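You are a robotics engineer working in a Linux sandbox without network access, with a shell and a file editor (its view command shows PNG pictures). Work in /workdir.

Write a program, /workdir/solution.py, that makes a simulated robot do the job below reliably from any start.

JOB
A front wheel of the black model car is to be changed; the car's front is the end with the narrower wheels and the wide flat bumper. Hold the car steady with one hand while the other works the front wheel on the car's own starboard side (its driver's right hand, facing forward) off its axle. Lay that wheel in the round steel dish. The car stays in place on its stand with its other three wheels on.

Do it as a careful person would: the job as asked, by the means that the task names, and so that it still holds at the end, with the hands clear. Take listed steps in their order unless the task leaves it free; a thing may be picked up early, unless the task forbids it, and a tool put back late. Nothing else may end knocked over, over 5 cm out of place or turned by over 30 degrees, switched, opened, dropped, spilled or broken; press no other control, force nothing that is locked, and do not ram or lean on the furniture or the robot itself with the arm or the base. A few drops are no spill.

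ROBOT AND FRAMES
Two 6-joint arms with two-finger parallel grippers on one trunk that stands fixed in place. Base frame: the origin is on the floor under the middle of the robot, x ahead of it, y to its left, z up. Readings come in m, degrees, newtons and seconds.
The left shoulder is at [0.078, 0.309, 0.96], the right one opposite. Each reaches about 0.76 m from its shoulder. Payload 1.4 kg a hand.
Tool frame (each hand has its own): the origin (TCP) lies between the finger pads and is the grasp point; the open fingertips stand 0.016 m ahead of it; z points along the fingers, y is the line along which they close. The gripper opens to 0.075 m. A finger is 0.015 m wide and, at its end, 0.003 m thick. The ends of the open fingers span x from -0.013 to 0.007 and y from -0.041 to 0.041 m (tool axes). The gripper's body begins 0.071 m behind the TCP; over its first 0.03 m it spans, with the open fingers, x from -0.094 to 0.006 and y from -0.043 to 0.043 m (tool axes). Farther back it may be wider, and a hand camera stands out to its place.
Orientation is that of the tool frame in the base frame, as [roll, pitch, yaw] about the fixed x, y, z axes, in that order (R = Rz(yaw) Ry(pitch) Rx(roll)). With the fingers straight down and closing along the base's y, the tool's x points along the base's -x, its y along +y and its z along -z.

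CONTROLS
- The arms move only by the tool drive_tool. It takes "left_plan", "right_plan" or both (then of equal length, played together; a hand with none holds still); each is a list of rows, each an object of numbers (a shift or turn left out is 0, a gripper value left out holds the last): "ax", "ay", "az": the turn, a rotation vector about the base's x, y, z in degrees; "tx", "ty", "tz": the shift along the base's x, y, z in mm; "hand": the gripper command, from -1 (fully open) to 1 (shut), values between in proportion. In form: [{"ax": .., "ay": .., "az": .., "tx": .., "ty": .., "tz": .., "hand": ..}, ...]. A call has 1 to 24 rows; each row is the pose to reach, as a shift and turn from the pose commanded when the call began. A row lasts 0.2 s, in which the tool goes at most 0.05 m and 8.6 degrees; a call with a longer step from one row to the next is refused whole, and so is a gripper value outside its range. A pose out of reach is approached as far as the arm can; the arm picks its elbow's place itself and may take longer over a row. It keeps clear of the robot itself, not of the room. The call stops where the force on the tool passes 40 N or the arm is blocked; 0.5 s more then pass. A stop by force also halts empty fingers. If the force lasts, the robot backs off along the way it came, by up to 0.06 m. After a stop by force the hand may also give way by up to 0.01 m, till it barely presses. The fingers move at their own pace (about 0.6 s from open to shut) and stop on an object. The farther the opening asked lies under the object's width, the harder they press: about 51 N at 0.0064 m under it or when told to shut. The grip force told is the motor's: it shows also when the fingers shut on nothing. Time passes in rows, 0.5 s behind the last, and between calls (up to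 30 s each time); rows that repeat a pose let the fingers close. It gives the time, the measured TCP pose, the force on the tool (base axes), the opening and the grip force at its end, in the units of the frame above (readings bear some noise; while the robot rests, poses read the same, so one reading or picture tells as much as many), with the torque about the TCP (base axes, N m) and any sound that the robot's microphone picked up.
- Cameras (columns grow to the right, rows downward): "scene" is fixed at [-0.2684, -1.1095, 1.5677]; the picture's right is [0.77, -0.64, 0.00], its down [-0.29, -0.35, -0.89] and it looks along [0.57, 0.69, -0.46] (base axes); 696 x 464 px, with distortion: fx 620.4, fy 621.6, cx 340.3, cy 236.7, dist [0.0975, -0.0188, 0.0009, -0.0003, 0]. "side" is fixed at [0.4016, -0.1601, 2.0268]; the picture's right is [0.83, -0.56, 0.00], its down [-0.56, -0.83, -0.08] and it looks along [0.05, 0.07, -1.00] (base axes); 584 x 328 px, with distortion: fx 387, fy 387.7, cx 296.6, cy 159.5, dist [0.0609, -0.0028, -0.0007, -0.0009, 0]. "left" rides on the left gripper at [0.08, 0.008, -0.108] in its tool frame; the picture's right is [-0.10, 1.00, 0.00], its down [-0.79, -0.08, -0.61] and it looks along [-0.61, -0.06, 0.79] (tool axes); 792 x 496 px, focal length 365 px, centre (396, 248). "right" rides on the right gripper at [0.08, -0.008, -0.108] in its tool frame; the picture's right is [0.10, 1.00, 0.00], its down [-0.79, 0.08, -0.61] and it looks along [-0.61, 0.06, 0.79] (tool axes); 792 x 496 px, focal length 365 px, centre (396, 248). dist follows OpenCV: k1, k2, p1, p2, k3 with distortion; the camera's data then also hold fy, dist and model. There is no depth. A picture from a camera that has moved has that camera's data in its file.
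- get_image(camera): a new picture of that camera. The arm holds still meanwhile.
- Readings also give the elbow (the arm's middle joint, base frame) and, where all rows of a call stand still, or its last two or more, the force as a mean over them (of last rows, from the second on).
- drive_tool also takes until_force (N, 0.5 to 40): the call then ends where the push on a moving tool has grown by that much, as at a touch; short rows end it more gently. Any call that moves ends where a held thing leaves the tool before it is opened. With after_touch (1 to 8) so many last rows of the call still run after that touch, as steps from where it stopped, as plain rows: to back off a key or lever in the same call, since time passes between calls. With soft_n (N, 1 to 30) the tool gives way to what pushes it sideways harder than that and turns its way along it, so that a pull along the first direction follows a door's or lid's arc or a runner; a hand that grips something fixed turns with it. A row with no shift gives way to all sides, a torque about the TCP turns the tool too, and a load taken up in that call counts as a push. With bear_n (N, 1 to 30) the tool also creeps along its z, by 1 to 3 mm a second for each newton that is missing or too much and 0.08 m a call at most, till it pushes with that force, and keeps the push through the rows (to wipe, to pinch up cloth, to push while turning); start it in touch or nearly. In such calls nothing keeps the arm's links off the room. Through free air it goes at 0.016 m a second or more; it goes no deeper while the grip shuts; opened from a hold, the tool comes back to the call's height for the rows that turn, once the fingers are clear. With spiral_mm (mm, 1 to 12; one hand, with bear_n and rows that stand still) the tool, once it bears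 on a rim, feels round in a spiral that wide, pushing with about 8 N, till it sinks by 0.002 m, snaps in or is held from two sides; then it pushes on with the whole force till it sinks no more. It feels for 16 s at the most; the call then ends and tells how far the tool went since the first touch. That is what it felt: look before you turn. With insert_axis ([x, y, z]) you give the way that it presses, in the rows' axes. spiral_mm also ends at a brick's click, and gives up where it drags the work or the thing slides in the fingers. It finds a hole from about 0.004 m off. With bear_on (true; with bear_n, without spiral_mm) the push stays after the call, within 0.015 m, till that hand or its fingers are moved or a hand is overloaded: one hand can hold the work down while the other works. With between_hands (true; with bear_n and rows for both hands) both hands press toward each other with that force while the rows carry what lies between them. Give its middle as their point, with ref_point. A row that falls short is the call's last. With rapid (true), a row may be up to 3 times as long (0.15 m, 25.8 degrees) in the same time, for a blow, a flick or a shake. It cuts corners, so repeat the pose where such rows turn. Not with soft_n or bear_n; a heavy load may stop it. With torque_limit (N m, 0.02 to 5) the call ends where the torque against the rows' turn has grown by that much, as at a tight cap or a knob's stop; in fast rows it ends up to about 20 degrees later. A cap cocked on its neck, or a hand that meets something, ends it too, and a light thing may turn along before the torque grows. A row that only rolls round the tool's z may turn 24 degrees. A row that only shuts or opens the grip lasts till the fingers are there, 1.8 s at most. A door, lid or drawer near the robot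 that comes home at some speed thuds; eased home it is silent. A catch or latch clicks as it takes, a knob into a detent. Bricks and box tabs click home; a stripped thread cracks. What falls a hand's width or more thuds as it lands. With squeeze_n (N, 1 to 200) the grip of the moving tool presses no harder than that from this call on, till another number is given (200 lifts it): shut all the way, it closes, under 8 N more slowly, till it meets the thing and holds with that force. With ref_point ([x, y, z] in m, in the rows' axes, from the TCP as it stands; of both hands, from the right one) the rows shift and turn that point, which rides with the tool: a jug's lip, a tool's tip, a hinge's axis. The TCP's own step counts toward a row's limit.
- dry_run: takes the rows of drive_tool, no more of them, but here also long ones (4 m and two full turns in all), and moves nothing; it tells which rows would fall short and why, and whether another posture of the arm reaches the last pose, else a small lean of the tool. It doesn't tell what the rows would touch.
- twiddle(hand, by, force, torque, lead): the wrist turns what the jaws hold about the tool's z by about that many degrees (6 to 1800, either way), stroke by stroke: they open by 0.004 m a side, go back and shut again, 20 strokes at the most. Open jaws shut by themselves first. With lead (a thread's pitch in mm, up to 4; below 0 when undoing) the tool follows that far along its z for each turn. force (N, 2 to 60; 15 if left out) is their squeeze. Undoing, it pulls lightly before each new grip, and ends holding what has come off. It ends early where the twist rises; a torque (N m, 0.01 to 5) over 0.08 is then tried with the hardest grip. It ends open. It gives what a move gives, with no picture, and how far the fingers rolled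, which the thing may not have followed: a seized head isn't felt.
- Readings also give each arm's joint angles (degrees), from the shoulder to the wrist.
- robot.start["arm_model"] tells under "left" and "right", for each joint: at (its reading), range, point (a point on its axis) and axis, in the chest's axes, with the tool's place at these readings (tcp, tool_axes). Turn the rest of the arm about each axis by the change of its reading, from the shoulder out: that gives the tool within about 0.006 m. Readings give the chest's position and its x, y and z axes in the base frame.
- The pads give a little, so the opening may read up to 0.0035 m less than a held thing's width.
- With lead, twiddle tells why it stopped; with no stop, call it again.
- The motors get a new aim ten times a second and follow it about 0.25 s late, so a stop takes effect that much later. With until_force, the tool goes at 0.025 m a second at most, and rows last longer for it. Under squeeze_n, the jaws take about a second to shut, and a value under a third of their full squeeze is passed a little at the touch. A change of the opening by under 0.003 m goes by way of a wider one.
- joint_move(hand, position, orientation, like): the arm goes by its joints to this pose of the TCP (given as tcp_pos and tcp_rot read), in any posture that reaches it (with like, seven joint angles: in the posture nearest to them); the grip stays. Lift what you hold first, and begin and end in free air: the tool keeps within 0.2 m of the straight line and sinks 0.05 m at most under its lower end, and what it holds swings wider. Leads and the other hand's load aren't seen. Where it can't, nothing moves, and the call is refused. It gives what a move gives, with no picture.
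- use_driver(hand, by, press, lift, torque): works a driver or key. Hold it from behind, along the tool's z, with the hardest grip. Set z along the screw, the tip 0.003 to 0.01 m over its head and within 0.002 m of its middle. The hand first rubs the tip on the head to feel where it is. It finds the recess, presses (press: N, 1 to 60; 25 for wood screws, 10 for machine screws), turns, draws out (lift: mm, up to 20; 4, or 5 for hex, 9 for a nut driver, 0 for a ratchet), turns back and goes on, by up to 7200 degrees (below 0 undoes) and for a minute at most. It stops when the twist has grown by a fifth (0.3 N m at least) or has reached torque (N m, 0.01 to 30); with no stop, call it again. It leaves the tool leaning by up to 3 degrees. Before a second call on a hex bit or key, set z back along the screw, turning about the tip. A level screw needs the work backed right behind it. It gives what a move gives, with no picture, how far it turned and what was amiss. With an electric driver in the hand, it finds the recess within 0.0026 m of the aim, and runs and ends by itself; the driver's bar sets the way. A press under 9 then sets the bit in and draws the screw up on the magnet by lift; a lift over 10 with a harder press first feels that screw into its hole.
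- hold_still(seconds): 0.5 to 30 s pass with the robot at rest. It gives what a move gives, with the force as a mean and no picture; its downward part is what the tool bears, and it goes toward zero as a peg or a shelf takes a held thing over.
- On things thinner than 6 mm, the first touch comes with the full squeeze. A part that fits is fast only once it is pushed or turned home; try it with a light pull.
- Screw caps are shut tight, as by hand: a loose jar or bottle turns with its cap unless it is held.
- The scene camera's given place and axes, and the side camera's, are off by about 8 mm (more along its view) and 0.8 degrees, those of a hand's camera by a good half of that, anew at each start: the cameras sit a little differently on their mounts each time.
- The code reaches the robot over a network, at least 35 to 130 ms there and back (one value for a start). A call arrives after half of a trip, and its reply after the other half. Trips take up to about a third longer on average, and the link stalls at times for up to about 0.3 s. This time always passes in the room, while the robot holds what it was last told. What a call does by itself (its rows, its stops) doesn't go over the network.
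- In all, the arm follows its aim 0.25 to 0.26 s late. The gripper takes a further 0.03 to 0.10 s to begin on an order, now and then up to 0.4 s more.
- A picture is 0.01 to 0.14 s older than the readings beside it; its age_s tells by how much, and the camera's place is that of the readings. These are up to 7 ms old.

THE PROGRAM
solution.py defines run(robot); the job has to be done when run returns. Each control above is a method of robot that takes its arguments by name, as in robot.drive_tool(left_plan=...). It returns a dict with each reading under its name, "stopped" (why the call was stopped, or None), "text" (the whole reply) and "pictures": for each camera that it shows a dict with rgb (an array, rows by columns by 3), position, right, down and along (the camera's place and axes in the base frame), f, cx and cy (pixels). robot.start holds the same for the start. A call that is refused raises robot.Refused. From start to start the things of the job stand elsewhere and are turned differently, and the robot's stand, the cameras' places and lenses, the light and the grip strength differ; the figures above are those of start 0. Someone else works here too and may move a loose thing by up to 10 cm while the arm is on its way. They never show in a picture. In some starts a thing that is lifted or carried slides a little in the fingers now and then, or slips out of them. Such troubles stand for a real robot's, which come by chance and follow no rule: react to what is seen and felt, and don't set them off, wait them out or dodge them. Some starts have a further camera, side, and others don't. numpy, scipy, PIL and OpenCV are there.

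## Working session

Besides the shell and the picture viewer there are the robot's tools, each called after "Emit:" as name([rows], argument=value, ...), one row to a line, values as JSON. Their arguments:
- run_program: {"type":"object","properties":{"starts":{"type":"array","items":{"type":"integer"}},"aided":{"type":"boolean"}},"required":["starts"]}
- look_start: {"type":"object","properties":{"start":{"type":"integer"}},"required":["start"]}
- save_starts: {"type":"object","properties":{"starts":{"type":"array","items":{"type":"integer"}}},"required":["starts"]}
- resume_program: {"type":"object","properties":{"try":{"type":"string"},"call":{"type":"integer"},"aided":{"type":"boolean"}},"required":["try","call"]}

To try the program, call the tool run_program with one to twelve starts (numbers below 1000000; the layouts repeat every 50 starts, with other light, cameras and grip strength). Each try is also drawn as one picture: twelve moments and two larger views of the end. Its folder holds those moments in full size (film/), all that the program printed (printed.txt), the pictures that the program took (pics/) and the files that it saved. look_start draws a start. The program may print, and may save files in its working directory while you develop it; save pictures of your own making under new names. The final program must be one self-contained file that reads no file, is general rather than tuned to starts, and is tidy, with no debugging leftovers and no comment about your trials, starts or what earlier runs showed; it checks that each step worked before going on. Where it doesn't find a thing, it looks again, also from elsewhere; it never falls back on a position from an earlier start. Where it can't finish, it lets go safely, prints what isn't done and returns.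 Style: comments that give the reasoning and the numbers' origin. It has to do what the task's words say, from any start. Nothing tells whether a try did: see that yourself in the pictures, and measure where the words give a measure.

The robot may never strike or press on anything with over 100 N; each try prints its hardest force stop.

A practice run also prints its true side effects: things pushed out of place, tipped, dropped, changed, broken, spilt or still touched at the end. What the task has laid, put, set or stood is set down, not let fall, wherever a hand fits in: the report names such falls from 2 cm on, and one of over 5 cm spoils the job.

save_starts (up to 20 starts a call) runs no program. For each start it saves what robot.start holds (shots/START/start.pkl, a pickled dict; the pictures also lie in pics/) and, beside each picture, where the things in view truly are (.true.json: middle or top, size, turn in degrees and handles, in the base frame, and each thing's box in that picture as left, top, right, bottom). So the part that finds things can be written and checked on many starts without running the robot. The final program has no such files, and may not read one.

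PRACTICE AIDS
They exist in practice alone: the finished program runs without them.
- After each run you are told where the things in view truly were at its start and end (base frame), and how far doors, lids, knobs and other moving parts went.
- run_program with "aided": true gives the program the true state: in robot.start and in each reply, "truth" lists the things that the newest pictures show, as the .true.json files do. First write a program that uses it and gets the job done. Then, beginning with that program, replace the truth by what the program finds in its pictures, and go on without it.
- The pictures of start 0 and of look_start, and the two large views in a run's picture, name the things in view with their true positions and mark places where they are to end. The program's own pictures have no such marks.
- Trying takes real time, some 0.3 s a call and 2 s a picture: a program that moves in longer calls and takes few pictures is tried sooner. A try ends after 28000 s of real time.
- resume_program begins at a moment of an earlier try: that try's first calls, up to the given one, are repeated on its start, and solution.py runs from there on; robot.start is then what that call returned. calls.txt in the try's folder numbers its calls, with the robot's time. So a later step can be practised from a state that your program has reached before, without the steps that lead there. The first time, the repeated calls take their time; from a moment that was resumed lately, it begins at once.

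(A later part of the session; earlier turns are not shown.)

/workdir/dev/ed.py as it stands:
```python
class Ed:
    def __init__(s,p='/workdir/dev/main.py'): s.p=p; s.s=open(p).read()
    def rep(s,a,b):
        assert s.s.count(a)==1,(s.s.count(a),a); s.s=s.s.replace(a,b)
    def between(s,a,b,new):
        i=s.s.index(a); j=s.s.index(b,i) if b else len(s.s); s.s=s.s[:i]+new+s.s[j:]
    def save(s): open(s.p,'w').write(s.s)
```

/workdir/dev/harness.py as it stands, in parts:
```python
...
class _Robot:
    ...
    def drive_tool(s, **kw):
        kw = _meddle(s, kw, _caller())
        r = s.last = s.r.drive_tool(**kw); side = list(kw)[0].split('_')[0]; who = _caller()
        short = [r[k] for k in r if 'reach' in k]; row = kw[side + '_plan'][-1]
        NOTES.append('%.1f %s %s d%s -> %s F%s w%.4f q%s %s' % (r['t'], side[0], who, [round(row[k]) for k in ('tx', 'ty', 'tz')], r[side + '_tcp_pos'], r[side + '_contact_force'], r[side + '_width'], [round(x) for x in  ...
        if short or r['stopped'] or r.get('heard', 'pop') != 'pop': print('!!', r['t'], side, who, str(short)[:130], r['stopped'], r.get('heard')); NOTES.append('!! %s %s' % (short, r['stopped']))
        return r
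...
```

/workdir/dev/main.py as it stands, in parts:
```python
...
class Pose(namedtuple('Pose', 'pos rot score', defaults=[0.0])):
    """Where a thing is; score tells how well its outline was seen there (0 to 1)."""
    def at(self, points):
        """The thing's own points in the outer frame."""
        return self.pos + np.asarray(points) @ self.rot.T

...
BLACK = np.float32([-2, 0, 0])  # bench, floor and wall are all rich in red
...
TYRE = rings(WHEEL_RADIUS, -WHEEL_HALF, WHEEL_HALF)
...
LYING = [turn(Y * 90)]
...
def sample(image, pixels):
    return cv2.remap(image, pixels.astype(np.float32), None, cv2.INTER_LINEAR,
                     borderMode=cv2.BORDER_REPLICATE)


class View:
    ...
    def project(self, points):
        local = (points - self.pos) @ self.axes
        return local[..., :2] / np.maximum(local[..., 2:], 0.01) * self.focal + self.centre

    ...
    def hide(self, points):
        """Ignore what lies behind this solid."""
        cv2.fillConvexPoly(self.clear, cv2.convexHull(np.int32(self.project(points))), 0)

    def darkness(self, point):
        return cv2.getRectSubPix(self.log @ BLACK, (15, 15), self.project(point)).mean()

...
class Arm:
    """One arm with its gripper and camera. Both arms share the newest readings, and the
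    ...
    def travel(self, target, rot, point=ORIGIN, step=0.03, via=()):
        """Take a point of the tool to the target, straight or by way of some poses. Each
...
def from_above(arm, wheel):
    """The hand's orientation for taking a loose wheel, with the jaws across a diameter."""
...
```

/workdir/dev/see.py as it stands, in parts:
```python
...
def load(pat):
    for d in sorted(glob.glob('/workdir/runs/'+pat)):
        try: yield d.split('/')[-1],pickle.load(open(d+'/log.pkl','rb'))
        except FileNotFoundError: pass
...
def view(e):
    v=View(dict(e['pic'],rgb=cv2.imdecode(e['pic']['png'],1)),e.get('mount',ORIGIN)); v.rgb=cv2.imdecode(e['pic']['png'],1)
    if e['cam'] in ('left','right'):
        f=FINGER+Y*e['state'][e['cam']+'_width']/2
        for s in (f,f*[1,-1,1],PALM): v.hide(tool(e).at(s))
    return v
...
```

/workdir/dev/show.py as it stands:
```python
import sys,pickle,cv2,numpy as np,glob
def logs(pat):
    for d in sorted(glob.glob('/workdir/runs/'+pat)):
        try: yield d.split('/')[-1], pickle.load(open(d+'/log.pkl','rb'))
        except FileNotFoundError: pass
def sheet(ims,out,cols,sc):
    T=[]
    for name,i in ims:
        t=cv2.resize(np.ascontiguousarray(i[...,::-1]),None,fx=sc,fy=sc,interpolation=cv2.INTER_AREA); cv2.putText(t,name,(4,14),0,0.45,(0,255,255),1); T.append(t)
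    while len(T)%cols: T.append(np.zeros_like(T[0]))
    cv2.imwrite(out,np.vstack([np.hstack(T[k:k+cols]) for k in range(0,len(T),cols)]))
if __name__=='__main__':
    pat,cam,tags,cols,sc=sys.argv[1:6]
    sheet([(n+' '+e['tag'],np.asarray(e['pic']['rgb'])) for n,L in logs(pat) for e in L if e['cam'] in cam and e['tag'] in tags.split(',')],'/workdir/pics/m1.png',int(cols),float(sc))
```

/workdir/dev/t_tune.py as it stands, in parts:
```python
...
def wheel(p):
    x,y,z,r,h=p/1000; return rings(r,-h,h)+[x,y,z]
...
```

```bash
cd /workdir && grep -n "spot_fallen\|pick_up\|!!" runs/060_start440/notes.txt | cut -c1-210 | head -40; echo; grep -n "spot_fallen\|pick_up\|!!" runs/060_start402/notes.txt | awk '/ r /||$0~/ 0\.[5-9][0-9] d/' | cut -c1-210 | head -60; cat dev/see.py | head -30
```

```text
67:81.2 r spot_fallen_wheels/stand_by/travel d[-1, -3, 3] -> [0.3301, -0.4009, 1.1091] F[-0.4, 0.4, -2.5] w0.0750 q[-22, -4, 0, 80, 79, 82, -16] 
68:    #15 spot_fallen_wheels/look_past_car LOOSE_WHEEL [ 0.7051 -0.6535  0.8998] 0.45 d[ 126. -231.   14.] r[-14.7  85.    3.9]
69:    #15 spot_fallen_wheels/look_past_car LOOSE_WHEEL [ 0.6695 -0.6295  0.9165] 0.61 d[  90. -207.   14.] r[ -1.7 -33.8  -9.2]
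70:    #15 spot_fallen_wheels/look_past_car LOOSE_WHEEL [ 0.6815 -0.6473  0.9118] 0.37 d[ 102. -225.    9.] r[-15.8   5.3  46. ]
71:    #15 spot_fallen_wheels/look_past_car LOOSE_WHEEL [ 0.7073 -0.6559  0.8988] 0.44 d[ 128. -233.   -4.] r[-4.5 -2.8 91. ]
72:    #15 spot_fallen_wheels/look_past_car LOOSE_WHEEL [ 0.7025 -0.6481  0.9005] 0.52 d[ 123. -225.   -2.] r[ 23.6  -6.5 126. ]
73:    #15 spot_fallen_wheels/look_past_car LOOSE_WHEEL [ 0.6211 -0.2221  0.8724] 0.37 d[ 42. 201. -13.] r[13.9 95.4 13.2]
74:    #15 spot_fallen_wheels/look_past_car LOOSE_WHEEL [ 0.6941 -0.5657  0.9121] 0.56 d[ 115. -143.    9.] r[0.7 1.1 0.7]
75:    #15 spot_fallen_wheels/look_past_car LOOSE_WHEEL [ 0.4898 -0.3778  0.9004] 0.35 d[-89.  45.  -2.] r[-2.2 -0.9 36.7]
76:    #15 spot_fallen_wheels/look_past_car LOOSE_WHEEL [ 0.5663 -0.2546  0.9185] 0.36 d[-13. 168.  16.] r[11.1 -6.5 90.1]
77:    #15 spot_fallen_wheels/look_past_car LOOSE_WHEEL [ 0.4752 -0.3775  0.9125] 0.37 d[-104.   45.   10.] r[  4.1  -1.4 137.4]
78:    #15 spot_fallen_wheels/look_past_car LOOSE_WHEEL [ 0.6211 -0.2221  0.8724] 0.37 d[ 42. 201. -13.] r[13.9 95.4 13.2]
79:    #15 spot_fallen_wheels/look_past_car LOOSE_WHEEL [ 0.594  -0.2305  0.8899] 0.35 d[ 15. 192. -13.] r[ -0.2 -13.6  -5.1]
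80:    #15 spot_fallen_wheels/look_past_car LOOSE_WHEEL [ 0.4898 -0.3778  0.9004] 0.35 d[-89.  45.  -2.] r[-2.2 -0.9 36.7]
81:    #15 spot_fallen_wheels/look_past_car LOOSE_WHEEL [ 0.5663 -0.2546  0.9185] 0.36 d[-13. 168.  16.] r[11.1 -6.5 90.1]
82:    #15 spot_fallen_wheels/look_past_car LOOSE_WHEEL [ 0.4752 -0.3775  0.9125] 0.37 d[-104.   45.   10.] r[  4.1  -1.4 137.4]
83:91.3 r spot_fallen_wheels/stand_by/travel d[0, 201, 1] -> [0.3282, -0.2012, 1.111] F[-2.6, -2.7, -3.3] w0.0750 q[22, -5, 0, 80, 79, 97, 15] 
84:    #16 spot_fallen_wheels/look_past_car LOOSE_WHEEL [ 0.6374 -0.0977  0.872 ] 0.55 d[ 60.  82. -14.] r[-6.7 87.9 -2.5]
85:    #16 spot_fallen_wheels/look_past_car LOOSE_WHEEL [ 0.6045 -0.1027  0.8886] 0.56 d[ 27.  77. -14.] r[-0.3  0.9 -1.4]
86:    #16 spot_fallen_wheels/look_past_car LOOSE_WHEEL [ 0.5094 -0.3585  0.8886] 0.39 d[ -68. -179.  -14.] r[  8.2 -11.9  33.2]
87:    #16 spot_fallen_wheels/look_past_car LOOSE_WHEEL [ 0.6908 -0.2388  0.8868] 0.38 d[114. -59. -16.] r[ 7.6 12.4 86.7]
88:    #16 spot_fallen_wheels/look_past_car LOOSE_WHEEL [ 0.4902 -0.3579  0.9038] 0.45 d[ -87. -179.    1.] r[ 16.5  -3.5 127.5]
89:    #16 spot_fallen_wheels/look_past_car LOOSE_WHEEL [ 0.5868 -0.2503  0.8762] 0.31 d[ 10. -71.  -9.] r[ 2.6 94.3 -2.3]
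90:    #16 spot_fallen_wheels/look_past_car LOOSE_WHEEL [ 0.4761 -0.3531  0.9132] 0.43 d[-101. -174.   11.] r[-3.4  3.7  7.9]
91:    #16 spot_fallen_wheels/look_past_car LOOSE_WHEEL [ 0.5094 -0.3585  0.8886] 0.39 d[ -68. -179.  -14.] r[  8.2 -11.9  33.2]
92:    #16 spot_fallen_wheels/look_past_car LOOSE_WHEEL [ 0.6908 -0.2388  0.8868] 0.38 d[114. -59. -16.] r[ 7.6 12.4 86.7]
93:    #16 spot_fallen_wheels/look_past_car LOOSE_WHEEL [ 0.4902 -0.3579  0.9038] 0.45 d[ -87. -179.    1.] r[ 16.5  -3.5 127.5]
94:    #16 spot_fallen_wheels/look_past_car LOOSE_WHEEL [ 0.5868 -0.2503  0.8762] 0.31 d[ 10. -71.  -9.] r[ 2.6 94.3 -2.3]
95:    #16 spot_fallen_wheels/look_past_car LOOSE_WHEEL [ 0.7588 -0.1     0.9067] 0.33 d[182.  79.   4.] r[-6.2 -9.  -5.8]
96:    #16 spot_fallen_wheels/look_past_car LOOSE_WHEEL [ 0.757  -0.1005  0.9093] 0.35 d[180.  79.   7.] r[ 0.4  2.7 47.8]
97:    #16 spot_fallen_wheels/look_past_car LOOSE_WHEEL [ 0.6908 -0.2388  0.8868] 0.38 d[114. -59. -16.] r[ 7.6 12.4 86.7]
98:    #16 spot_fallen_wheels/look_past_car LOOSE_WHEEL [ 0.7686 -0.1886  0.9292] 0.54 d[191.  -9.  27.] r[-32.9   4.2 134.9]
99:102.0 r spot_fallen_wheels/stand_by/travel d[2, -259, -1] -> [0.3316, -0.46, 1.109] F[-2.8, 2.1, -4.9] w0.0750 q[-31, 1, 0, 74, 78, 88, -5] 
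100:    #17 spot_fallen_wheels/look_past_car LOOSE_WHEEL [ 0.7225 -0.5773  0.8985] 0.53 d[164. -12.  13.] r[-12.9  79.1   2.5]
101:    #17 spot_fallen_wheels/look_past_car LOOSE_WHEEL [ 0.693  -0.5798  0.9114] 0.53 d[135. -14.   9.] r[ 11.8 -24.2  -6.5]
102:    #17 spot_fallen_wheels/look_past_car LOOSE_WHEEL [ 0.6925 -0.5744  0.9126] 0.53 d[134.  -9.  10.] r[-17.4   5.6  58.9]
103:    #17 spot_fallen_wheels/look_past_car LOOSE_WHEEL [ 0.7072 -0.5685  0.9049] 0.59 d[149.  -3.   2.] r[-6.6 11.5 92.3]
104:    #17 spot_fallen_wheels/look_past_car LOOSE_WHEEL [ 0.6863 -0.5699  0.9161] 0.48 d[128.  -4.  13.] r[  9.3 -12.8 121.1]
105:    #17 spot_fallen_wheels/look_past_car LOOSE_WHEEL [ 0.7173 -0.6361  0.8998] 0.57 d[159. -70.  14.] r[-7.  77.2 -2.1]
106:    #17 spot_fallen_wheels/look_past_car LOOSE_WHEEL [ 0.6947 -0.621   0.9099] 0.64 d[137. -55.   7.] r[  9.5 -22.2  -4.4]

62:80.4 r spot_fallen_wheels/stand_by/travel d[-2, -1, 5] -> [0.3301, -0.401, 1.1082] F[0.9, 1.6, -2.9] w0.0751 q[-23, -4, 0, 80, 79, 82, -16] 
63:    #14 spot_fallen_wheels/look_past_car LOOSE_WHEEL [ 0.6226 -0.2449  0.8749] 0.93 d[ 43. 178.   1.] r[18.9 83.7 12.6]
64:    #14 spot_fallen_wheels/look_past_car LOOSE_WHEEL [ 0.6181 -0.2462  0.8778] 0.94 d[ 39. 177. -13.] r[ 1.1 -4.1 -0.6]
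65:    #14 spot_fallen_wheels/look_past_car LOOSE_WHEEL [ 0.6185 -0.2469  0.8775] 0.91 d[ 39. 176. -13.] r[-0.9 -1.3 59. ]
66:    #14 spot_fallen_wheels/look_past_car LOOSE_WHEEL [ 0.6139 -0.2486  0.881 ] 0.93 d[ 35. 174. -10.] r[-5.7  2.6 70.8]
67:    #14 spot_fallen_wheels/look_past_car LOOSE_WHEEL [ 0.6143 -0.2467  0.8808] 0.91 d[ 35. 176. -10.] r[ 33.1 -14.4 131.7]
68:85.7 r pick_up/travel d[197, 150, -107] -> [0.527, -0.2519, 1.0069] F[-10.3, -1.4, -4.2] w0.0751 q[5, 31, 0, 60, 63, 90, 6] 
69:    #15 pick_up/look_past_car LOOSE_WHEEL [ 0.5957 -0.2478  0.8866] 0.84 d[-22.  -2.  13.] r[-5.4 60.8  1.6]
70:    #15 pick_up/look_past_car LOOSE_WHEEL [ 0.6003 -0.2471  0.8851] 0.87 d[-18.  -1.  -6.] r[ 0.9 15.8  7.1]
71:    #15 pick_up/look_past_car LOOSE_WHEEL [ 0.5969 -0.249   0.8877] 0.80 d[-21.  -3.  -3.] r[-7.8 14.1 38.9]
72:    #15 pick_up/look_past_car LOOSE_WHEEL [ 0.6032 -0.2463  0.884 ] 0.77 d[-15.  -0.  -7.] r[-16.2   8.   61.2]
73:    #15 pick_up/look_past_car LOOSE_WHEEL [ 0.5937 -0.2456  0.8904] 0.82 d[-24.   1.  -1.] r[ 20.9 -17.9 123.2]
74:    #15 pick_up/look_past_car LOOSE_WHEEL [ 0.6061 -0.2467  0.8814] 0.78 d[-12.  -0. -12.] r[ 2.5 46.3 -6.2]
75:    #15 pick_up/look_past_car LOOSE_WHEEL [ 0.601  -0.2486  0.8843] 0.79 d[-17.  -2.  -9.] r[-20.4  45.7  63.9]
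76:    #15 pick_up/look_past_car LOOSE_WHEEL [ 0.5905 -0.2498  0.8966] 0.77 d[-28.  -4.   3.] r[-76.9  28.1 104.4]
77:    #15 pick_up/look_past_car LOOSE_WHEEL [ 0.5818 -0.2489  0.8839] 0.74 d[-36.  -3.  -9.] r[-50.5  21.1 168.9]
78:    #15 pick_up/look_past_car LOOSE_WHEEL [ 0.6018 -0.2476  0.8844] 0.87 d[-16.  -1.  -9.] r[ 65.9  25.8 -64.3]
79:    #15 pick_up/look_past_car LOOSE_WHEEL [ 0.598  -0.2488  0.8867] 0.89 d[-20.  -3.  -7.] r[ 36.5  46.8 -32.4]
80:94.3 r pick_up/travel d[40, 0, -41] -> [0.5658, -0.2487, 0.9668] F[3.4, -0.1, 1.3] w0.0751 q[2, 43, 0, 50, 66, 89, 47] 
81:    #16 pick_up/look_past_car LOOSE_WHEEL [ 0.6034 -0.2506  0.8824] 0.77 d[ 5. -2.  8.] r[  1.   80.6 -11.6]
82:    #16 pick_up/look_past_car LOOSE_WHEEL [ 0.6054 -0.2507  0.8809] 0.87 d[  7.  -2. -10.] r[ 3.8  3.1 -3.4]
83:    #16 pick_up/look_past_car LOOSE_WHEEL [ 0.601  -0.2513  0.8878] 0.87 d[ 3. -2. -3.] r[-20.7  36.2  55. ]
84:    #16 pick_up/look_past_car LOOSE_WHEEL [ 0.6027 -0.2468  0.8856] 0.79 d[ 5.  2. -5.] r[ 16.1  -8.6 109.2]
85:    #16 pick_up/look_past_car LOOSE_WHEEL [ 0.6029 -0.247   0.8846] 0.79 d[ 5.  2. -6.] r[ 13.4  -9.8 112.4]
86:    #16 pick_up/look_past_car LOOSE_WHEEL [ 0.6068 -0.2513  0.8793] 0.87 d[  9.  -2. -14.] r[ 0.5  8.5 -1.8]
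87:    #16 pick_up/look_past_car LOOSE_WHEEL [ 0.602  -0.2516  0.8867] 0.87 d[ 4. -3. -7.] r[-24.7  36.5  56.2]
88:    #16 pick_up/look_past_car LOOSE_WHEEL [ 0.6026 -0.2516  0.8862] 0.86 d[ 5. -3. -7.] r[-53.4  21.5  67. ]
89:    #16 pick_up/look_past_car LOOSE_WHEEL [ 0.6004 -0.2501  0.8896] 0.76 d[ 2. -1. -4.] r[ 112.    -3.6 -131.7]
90:    #16 pick_up/look_past_car LOOSE_WHEEL [ 0.6021 -0.2503  0.8833] 0.80 d[  4.  -1. -10.] r[ 69.1  29.5 -80.2]
91:    #16 pick_up/look_past_car LOOSE_WHEEL [ 0.606  -0.2524  0.8802] 0.86 d[  8.  -4. -13.] r[ 30.9  46.1 -47.6]
92:103.3 r pick_up/grip_wheel/sight/settle/travel d[21, 4, -32] -> [0.5859, -0.2461, 0.926] F[3.2, -0.8, -1.1] w0.0751 q[1, 38, 0, 72, 50, 88, 102] 
93:104.1 r pick_up/grip_wheel/sight/settle/nudge d[1, 0, 5] -> [0.585, -0.2463, 0.9263] F[-0.9, -0.1, -2.5] w0.0751 q[1, 38, 0, 72, 50, 88, 102] 
94:105.0 r pick_up/grip_wheel/sight/settle/nudge d[1, 1, 5] -> [0.5878, -0.246, 0.9346] F[-2.0, 0.1, -2.2] w0.0751 q[1, 38, 0, 70, 51, 88, 102] 
101:114.3 r spot_fallen_wheels/stand_by/travel d[-3, 4, -3] -> [0.3274, -0.4002, 1.11] F[4.7, -0.9, 5.2] w0.0751 q[-23, -4, 0, 79, 80, 82, -16] 
102:    #19 spot_fallen_wheels/look_past_car LOOSE_WHEEL [ 0.6153 -0.2459  0.8803] 0.89 d[ 39. 176.   9.] r[19.9 86.8  9.9]
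103:    #19 spot_fallen_wheels/look_past_car LOOSE_WHEEL [ 0.6159 -0.2452  0.8785] 0.90 d[ 39. 177. -10.] r[-2.5 -4.7 -1.1]
104:    #19 spot_fallen_wheels/look_past_car LOOSE_WHEEL [ 0.5888 -0.2585  0.8944] 0.89 d[ 12. 163.   6.] r[ 5.6  2.3 35. ]
105:    #19 spot_fallen_wheels/look_past_car LOOSE_WHEEL [ 0.6051 -0.2501  0.8876] 0.88 d[ 29. 172.  -1.] r[-2.2 -2.9 70.3]
106:    #19 spot_fallen_wheels/look_past_car LOOSE_WHEEL [ 0.6229 -0.2415  0.8751] 0.87 d[ 46. 181. -13.] r[ 39.4 -13.  131.9]
107:120.2 r pick_up/travel d[199, 150, -108] -> [0.5284, -0.2499, 1.0063] F[-10.7, -2.2, -5.0] w0.0751 q[6, 33, 0, 57, 65, 90, 7] 
108:    #20 pick_up/look_past_car LOOSE_WHEEL [ 0.5973 -0.2483  0.8859] 0.88 d[-19.  -3.  15.] r[-11.6  63.3 -10. ]
109:    #20 pick_up/look_past_car LOOSE_WHEEL [ 0.5998 -0.2467  0.8851] 0.87 d[-16.  -1.  -3.] r[-0.5 14.7  7.5]
110:    #20 pick_up/look_past_car LOOSE_WHEEL [ 0.6047 -0.2447  0.8825] 0.78 d[-11.   1.  -6.] r[-3.7  2.4 54.9]
111:    #20 pick_up/look_past_car LOOSE_WHEEL [ 0.5894 -0.2488  0.8957] 0.78 d[-27.  -4.   7.] r[-13.8  21.7  72.1]
112:    #20 pick_up/look_past_car LOOSE_WHEEL [ 0.5952 -0.2454  0.8888] 0.82 d[-21.  -0.   1.] r[ 20.5 -17.3 125.5]
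113:    #20 pick_up/look_past_car LOOSE_WHEEL [ 0.6007 -0.2479  0.8867] 0.83 d[-15.  -3.  -4.] r[-0.7 41.  -3.4]
114:    #20 pick_up/look_past_car LOOSE_WHEEL [ 0.6164 -0.2428  0.8727] 0.80 d[  1.   2. -18.] r[-38.3  55.4  46.5]
115:    #20 pick_up/look_past_car LOOSE_WHEEL [ 0.6151 -0.2431  0.8741] 0.78 d[ -1.   2. -16.] r[-69.3  45.5  71.8]
116:    #20 pick_up/look_past_car LOOSE_WHEEL [ 0.5948 -0.2504  0.8752] 0.70 d[-21.  -5. -15.] r[  85.4    8.4 -154. ]
117:    #20 pick_up/look_past_car LOOSE_WHEEL [ 0.5976 -0.2481  0.8861] 0.87 d[-18.  -3.  -4.] r[ 77.2  32.9 -65.8]
118:    #20 pick_up/look_past_car LOOSE_WHEEL [ 0.5997 -0.2484  0.8851] 0.88 d[-16.  -3.  -5.] r[ 35.9  46.5 -34.8]
119:129.3 r pick_up/travel d[40, -1, -42] -> [0.5658, -0.2489, 0.965] F[-10.4, 0.8, -3.5] w0.0751 q[1, 41, 0, 54, 63, 88, 54] 
120:    #21 pick_up/look_past_car LOOSE_WHEEL [ 0.6026 -0.2506  0.8817] 0.78 d[ 3. -2. 10.] r[-6.2 77.2 -8.3]
121:    #21 pick_up/look_past_car LOOSE_WHEEL [ 0.6048 -0.251   0.8809] 0.88 d[ 5. -3. -7.] r[ 3.9  1.7 -3.9]
122:    #21 pick_up/look_past_car LOOSE_WHEEL [ 0.6035 -0.2522  0.8846] 0.88 d[ 4. -4. -4.] r[-24.9  39.4  52.4]
123:    #21 pick_up/look_past_car LOOSE_WHEEL [ 0.6048 -0.2484  0.8822] 0.81 d[ 5.  0. -6.] r[ 16.5  -9.7 110.3]
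124:    #21 pick_up/look_past_car LOOSE_WHEEL [ 0.6036 -0.2479  0.883 ] 0.81 d[ 4.  1. -5.] r[ 14.9  -5.9 113.7]
125:    #21 pick_up/look_past_car LOOSE_WHEEL [ 0.6092 -0.2531  0.8778] 0.86 d[ 10.  -5. -13.] r[ 6.7 54.9 26. ]
126:    #21 pick_up/look_past_car LOOSE_WHEEL [ 0.6077 -0.2531  0.8797] 0.88 d[  8.  -5. -11.] r[-24.5  42.4  46.3]
127:    #21 pick_up/look_past_car LOOSE_WHEEL [ 0.6082 -0.2531  0.8794] 0.87 d[  8.  -5. -11.] r[-61.   26.8  62.3]
import sys,pickle,glob; sys.path.insert(0,'/workdir/dev')
import main as M
from main import *
from show import sheet
def load(pat):
    for d in sorted(glob.glob('/workdir/runs/'+pat)):
        try: yield d.split('/')[-1],pickle.load(open(d+'/log.pkl','rb'))
        except FileNotFoundError: pass
def tool(e):
    s,c=e['state'],e['cam']; return Pose(np.array(s[c+'_tcp_pos']),Rotation.from_euler('xyz',s[c+'_tcp_rot'],degrees=True).as_matrix())
def view(e):
    v=View(dict(e['pic'],rgb=cv2.imdecode(e['pic']['png'],1)),e.get('mount',ORIGIN)); v.rgb=cv2.imdecode(e['pic']['png'],1)
    if e['cam'] in ('left','right'):
        f=FINGER+Y*e['state'][e['cam']+'_width']/2
        for s in (f,f*[1,-1,1],PALM): v.hide(tool(e).at(s))
    return v
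def truth(e,name):
    return [t for t in e['truth'] or [] if t['name']==name]
def draw(v,fits):
    im=(255*(v.rgb/255.)**0.7).astype(np.uint8)
    for name,pose,col in fits:
        for c,_,n in getattr(M,name):
            for u in v.project(pose.at(v.outline(c,pose,max(n,40))[0])):
                if np.abs(u).max()<2000: cv2.circle(im,tuple((u*16).astype(int).tolist()),18,col,-1,cv2.LINE_AA,4)
    return im
if __name__=='__main__':
    ims=[]
    for a in sys.argv[3:]:
        pat,which=a.split(':')
        for n,L in load(pat):
```

```bash
cd /workdir && grep -n -B18 -A4 "^!!" runs/060_start440/notes.txt | cut -c1-190 | tail -14; sed -n 95,100p runs/060_start402/notes.txt | cut -c1-200; sed -n 30,60p dev/see.py; grep " r pick_up" runs/060_start449/notes.txt runs/060_start403/notes.txt | cut -c1-190
```

```text
107-    #17 spot_fallen_wheels/look_past_car LOOSE_WHEEL [ 0.6991 -0.6272  0.9092] 0.59 d[141. -62.   7.] r[-3.4  5.1 59. ]
108-    #17 spot_fallen_wheels/look_past_car LOOSE_WHEEL [ 0.6988 -0.6284  0.9087] 0.59 d[141. -63.   6.] r[ 2.6  7.2 83.7]
109-    #17 spot_fallen_wheels/look_past_car LOOSE_WHEEL [ 0.6941 -0.6216  0.912 ] 0.61 d[136. -56.   9.] r[ 22.1  -5.2 129. ]
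110-    #17 spot_fallen_wheels/look_past_car LOOSE_WHEEL [ 0.5383 -0.4296  0.9007] 0.38 d[-20. 136.  15.] r[  4.9 111.5   4.6]
111-    #17 spot_fallen_wheels/look_past_car LOOSE_WHEEL [ 0.7118 -0.6577  0.8877] 0.51 d[154. -92. -15.] r[-2.4 -7.7  1. ]
112-    #17 spot_fallen_wheels/look_past_car LOOSE_WHEEL [ 0.6829 -0.7952  0.8898] 0.66 d[ 125. -230.  -13.] r[-1.4  3.1 51.7]
113-    #17 spot_fallen_wheels/look_past_car LOOSE_WHEEL [ 0.5327 -0.4413  0.8894] 0.25 d[-26. 124. -13.] r[ 9.1 -6.4 84.8]
114-    #17 spot_fallen_wheels/look_past_car LOOSE_WHEEL [ 0.4843 -0.3822  0.9038] 0.33 d[-74. 183.   1.] r[ 10.   -3.4 139.2]
115-115.2 r pick_up/travel d[253, -219, -232] -> [0.5742, -0.6881, 0.9421] F[0.0, -0.2, 0.2] w0.0750 q[-42, 61, 0, 94, -77, 88, 87] 
116:!! [] stopped in row 19 (right hand): the arm was blocked (forearm on something outside); the commanded pose is now the measured one
117-116.4 r withdraw/grip d[0, 0, 0] -> [0.5742, -0.6882, 0.9421] F[-1.9, -0.1, 0.0] w0.0750 q[-42, 61, 0, 94, -77, 88, 87] 
118-122.0 r wheel_in_dish/find_dish/stand_by/travel d[-244, 288, 168] -> [0.3306, -0.4004, 1.1021] F[-2.5, -0.2, -5.1] w0.0750 q[-22, -6, 0, 82, 77, 84, -15] 
119-    #18 wheel_in_dish/find_dish DISH [ 0.489  -0.4112  0.9105] 0.88 d[-111.   13.    0.] r[-0.4 -0.8 -0. ]
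120-    #18 wheel_in_dish/find_dish LOOSE_WHEEL [ 0.4844 -0.38    0.9067] 0.32 d[-5. 31.  7.] r[-0.  89.9  0.5]
    #17 pick_up/grip_wheel/sight LOOSE_WHEEL [ 0.6037 -0.2506  0.8892] 0.38 d[2. 1. 2.] r[-25.7  36.8  54.7]
106.4 r withdraw/grip d[0, 0, 0] -> [0.5879, -0.246, 0.9348] F[-1.7, 0.5, -1.9] w0.0751 q[1, 38, 0, 70, 51, 88, 102] 
107.7 r withdraw/back_out/travel d[3, -7, 40] -> [0.5904, -0.2499, 0.9781] F[-5.4, 1.1, -2.9] w0.0751 q[0, 38, 0, 60, 60, 88, 102] 
112.0 r wheel_in_dish/find_dish/stand_by/travel d[-260, -150, 132] -> [0.3332, -0.4039, 1.1134] F[4.0, -0.4, 5.1] w0.0751 q[-23, -3, 0, 78, 80, 82, -16] 
    #18 wheel_in_dish/find_dish DISH [ 0.51   -0.467   0.8958] 0.88 d[-92. -40.  -3.] r[-0.   0.4  0. ]
    #18 wheel_in_dish/find_dish LOOSE_WHEEL [ 0.5266 -0.4349  0.8776] 0.34 d[17. 32. -7.] r[ 0.8 90.   0.1]
        for n,L in load(pat):
            for i,e in enumerate(L):
                if str(i) in which.split(',') or any(w in e['tag'] for w in which.split(',') if not w.isdigit()):
                    ims.append(('%s #%d %s'%(n,i,' '.join('%.2f'%f[2][2] for f in e['fits'][-3:])),draw(view(e),[(f[0],Pose(*f[2]),(0,255,255)) for f in e['fits'] if f[0]])[:400,100:700]))
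    sheet(ims,'/workdir/pics/m1.png',int(sys.argv[1]),float(sys.argv[2]))
runs/060_start449/notes.txt:102.7 r pick_up/travel d[303, 25, -194] -> [0.6259, -0.1775, 0.9208] F[-6.3, -0.9, 0.6] w0.0749 q[8, 32, 0, 107, -28, 88, 49] 
runs/060_start449/notes.txt:114.4 r pick_up/travel d[-227, 200, 97] -> [0.4038, 0.0213, 1.0221] F[-1.4, -2.8, -1.2] w0.0749 q[39, 34, 0, 53, 71, 90, 44] 
runs/060_start449/notes.txt:122.5 r pick_up/travel d[62, 42, -93] -> [0.4612, 0.062, 0.9259] F[-8.8, -6.4, -2.1] w0.0749 q[39, 45, 0, 57, 50, 89, 32] 
runs/060_start449/notes.txt:152.6 r pick_up/travel d[-21, -326, -113] -> [0.3108, -0.6239, 1.0007] F[-6.0, 7.7, -5.1] w0.0749 q[-49, 26, 0, 68, 71, 90, -28] 
runs/060_start449/notes.txt:215.0 r pick_up/travel d[305, 28, -170] -> [0.6315, -0.1722, 0.9377] F[-7.2, -1.2, 1.7] w0.0749 q[8, 32, 0, 108, -31, 89, 65] 
runs/060_start449/notes.txt:227.5 r pick_up/travel d[-227, 204, 62] -> [0.4087, 0.0337, 1.0045] F[-4.5, -4.0, -3.0] w0.0749 q[40, 32, 0, 59, 63, 89, 44] 
runs/060_start449/notes.txt:237.4 r pick_up/travel d[38, 57, -52] -> [0.4464, 0.0877, 0.9505] F[-9.2, -9.1, -3.5] w0.0749 q[42, 42, 0, 58, 47, 89, 31] 
runs/060_start449/notes.txt:264.5 r pick_up/travel d[-20, -326, -115] -> [0.3108, -0.6247, 0.9966] F[-0.3, 0.6, 0.5] w0.0749 q[-49, 26, 0, 68, 70, 91, -26] 
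runs/060_start449/notes.txt:324.9 r pick_up/travel d[73, 229, -97] -> [0.4053, 0.023, 1.0119] F[-7.0, -7.6, -4.7] w0.0749 q[40, 32, 0, 57, 67, 90, 43] 
runs/060_start449/notes.txt:332.7 r pick_up/travel d[40, 68, -58] -> [0.4479, 0.0915, 0.9567] F[-4.8, -4.5, -1.5] w0.0749 q[42, 43, 0, 56, 48, 88, 32] 
runs/060_start403/notes.txt:168.2 r pick_up/travel d[203, -124, -72] -> [0.5325, -0.3275, 1.037] F[-9.1, 2.1, -5.5] w0.0750 q[-6, 27, 0, 61, 62, 90, 38] 
```

```bash
cd /workdir && python - <<'E'
import sys; sys.path.insert(0,'dev')
from ed import Ed
e=Ed()
e.rep('''    def darkness(self, point):
        return cv2.getRectSubPix(self.log @ BLACK, (15, 15), self.project(point)).mean()
''','''    def darkness(self, point):
        """How dark it is round a point; not a number if that is hidden or out of view."""
        pixel = self.project(point)[None, None]
        if not sample(self.clear, pixel).item():
            return np.nan
        return sample(cv2.blur(self.log @ BLACK, (15, 15)), pixel).item()
''')
e.rep('''            view.hide(wheel.at(TYRE * 1.3))
            darker = view.darkness(wheel.pos) - earlier.darkness(wheel.pos) > 1.5
''','''            darker = view.darkness(wheel.pos) - earlier.darkness(wheel.pos) > 1.5
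            view.hide(wheel.at(TYRE * 1.3))
''')
e.rep('''    """Take a loose wheel. Returns False if it proves to be no wheel."""
''','''    """Take a loose wheel. Returns False if it proves to be no wheel, or is too far away."""
''')
e.rep('''        arm.travel(wheel.pos, from_above(arm, wheel), ahead)
''','''        rot = from_above(arm, wheel)
        if rot[2, 2] > -0.5:  # within 30 degrees of level, the forearm would meet the bench
            return False
        arm.travel(wheel.pos, rot, ahead)
''')
e.save()
E
awk 'length>100' dev/main.py
cat > dev/t_reach.py <<'E'
import sys,pickle,glob; sys.path.insert(0,'/workdir/dev')
from main import *
class R: start=pickle.load(open(sorted(glob.glob('/workdir/shots/*/start.pkl'))[0],'rb'))
a=Arm(R,'right',dict(R.start),{})
for p in [(0.55,-0.3),(0.6,-0.3),(0.65,-0.3),(0.7,-0.3),(0.73,-0.3),(0.76,-0.3),(0.8,-0.3),(0.65,-0.15),(0.7,-0.15),(0.683,-0.795),(0.77,-0.19)]:
    r=from_above(a,Pose(np.r_[p,0.87],LYING[0])); print(p, round(r[2,2],2))
E
python dev/t_reach.py
cat > dev/drop2.py <<'E'

def _meddle(s, kw, who):
    dish = [t for t in s.start['truth'] if 'dish' in t['name']][0]
    key = int(round(dish['centre'][0] * 1000))
    k = min({619: 2, 513: 6, 596: 4, 485: 2, 603: 5, 559: 6}.items(), key=lambda kv: abs(kv[0] - key))[1]
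    rows = kw.get('right_plan', [])
    if 'take_over_bench' in who and rows[-1]['tx'] > 100 and not hasattr(s, 'dropped'):
        s.dropped = True
        print('open from row', k + 1, 'of', len(rows))
        s.r.drive_tool(right_plan=rows[:k] + [dict(r, hand=-1) for r in rows[k:k + 4]])
        return dict(right_plan=[dict(tx=0, ty=0, tz=0, hand=1)] * 4)
    return kw
ATTEMPTS = 5
E
cat dev/main.py dev/harness.py dev/drop2.py > solution.py
```

```text
(0.55, -0.3) -0.97
(0.6, -0.3) -0.94
(0.65, -0.3) -0.86
(0.7, -0.3) -0.73
(0.73, -0.3) -0.64
(0.76, -0.3) -0.52
(0.8, -0.3) -0.29
(0.65, -0.15) -0.82
(0.7, -0.15) -0.68
(0.683, -0.795) 0.05
(0.77, -0.19) -0.43
```

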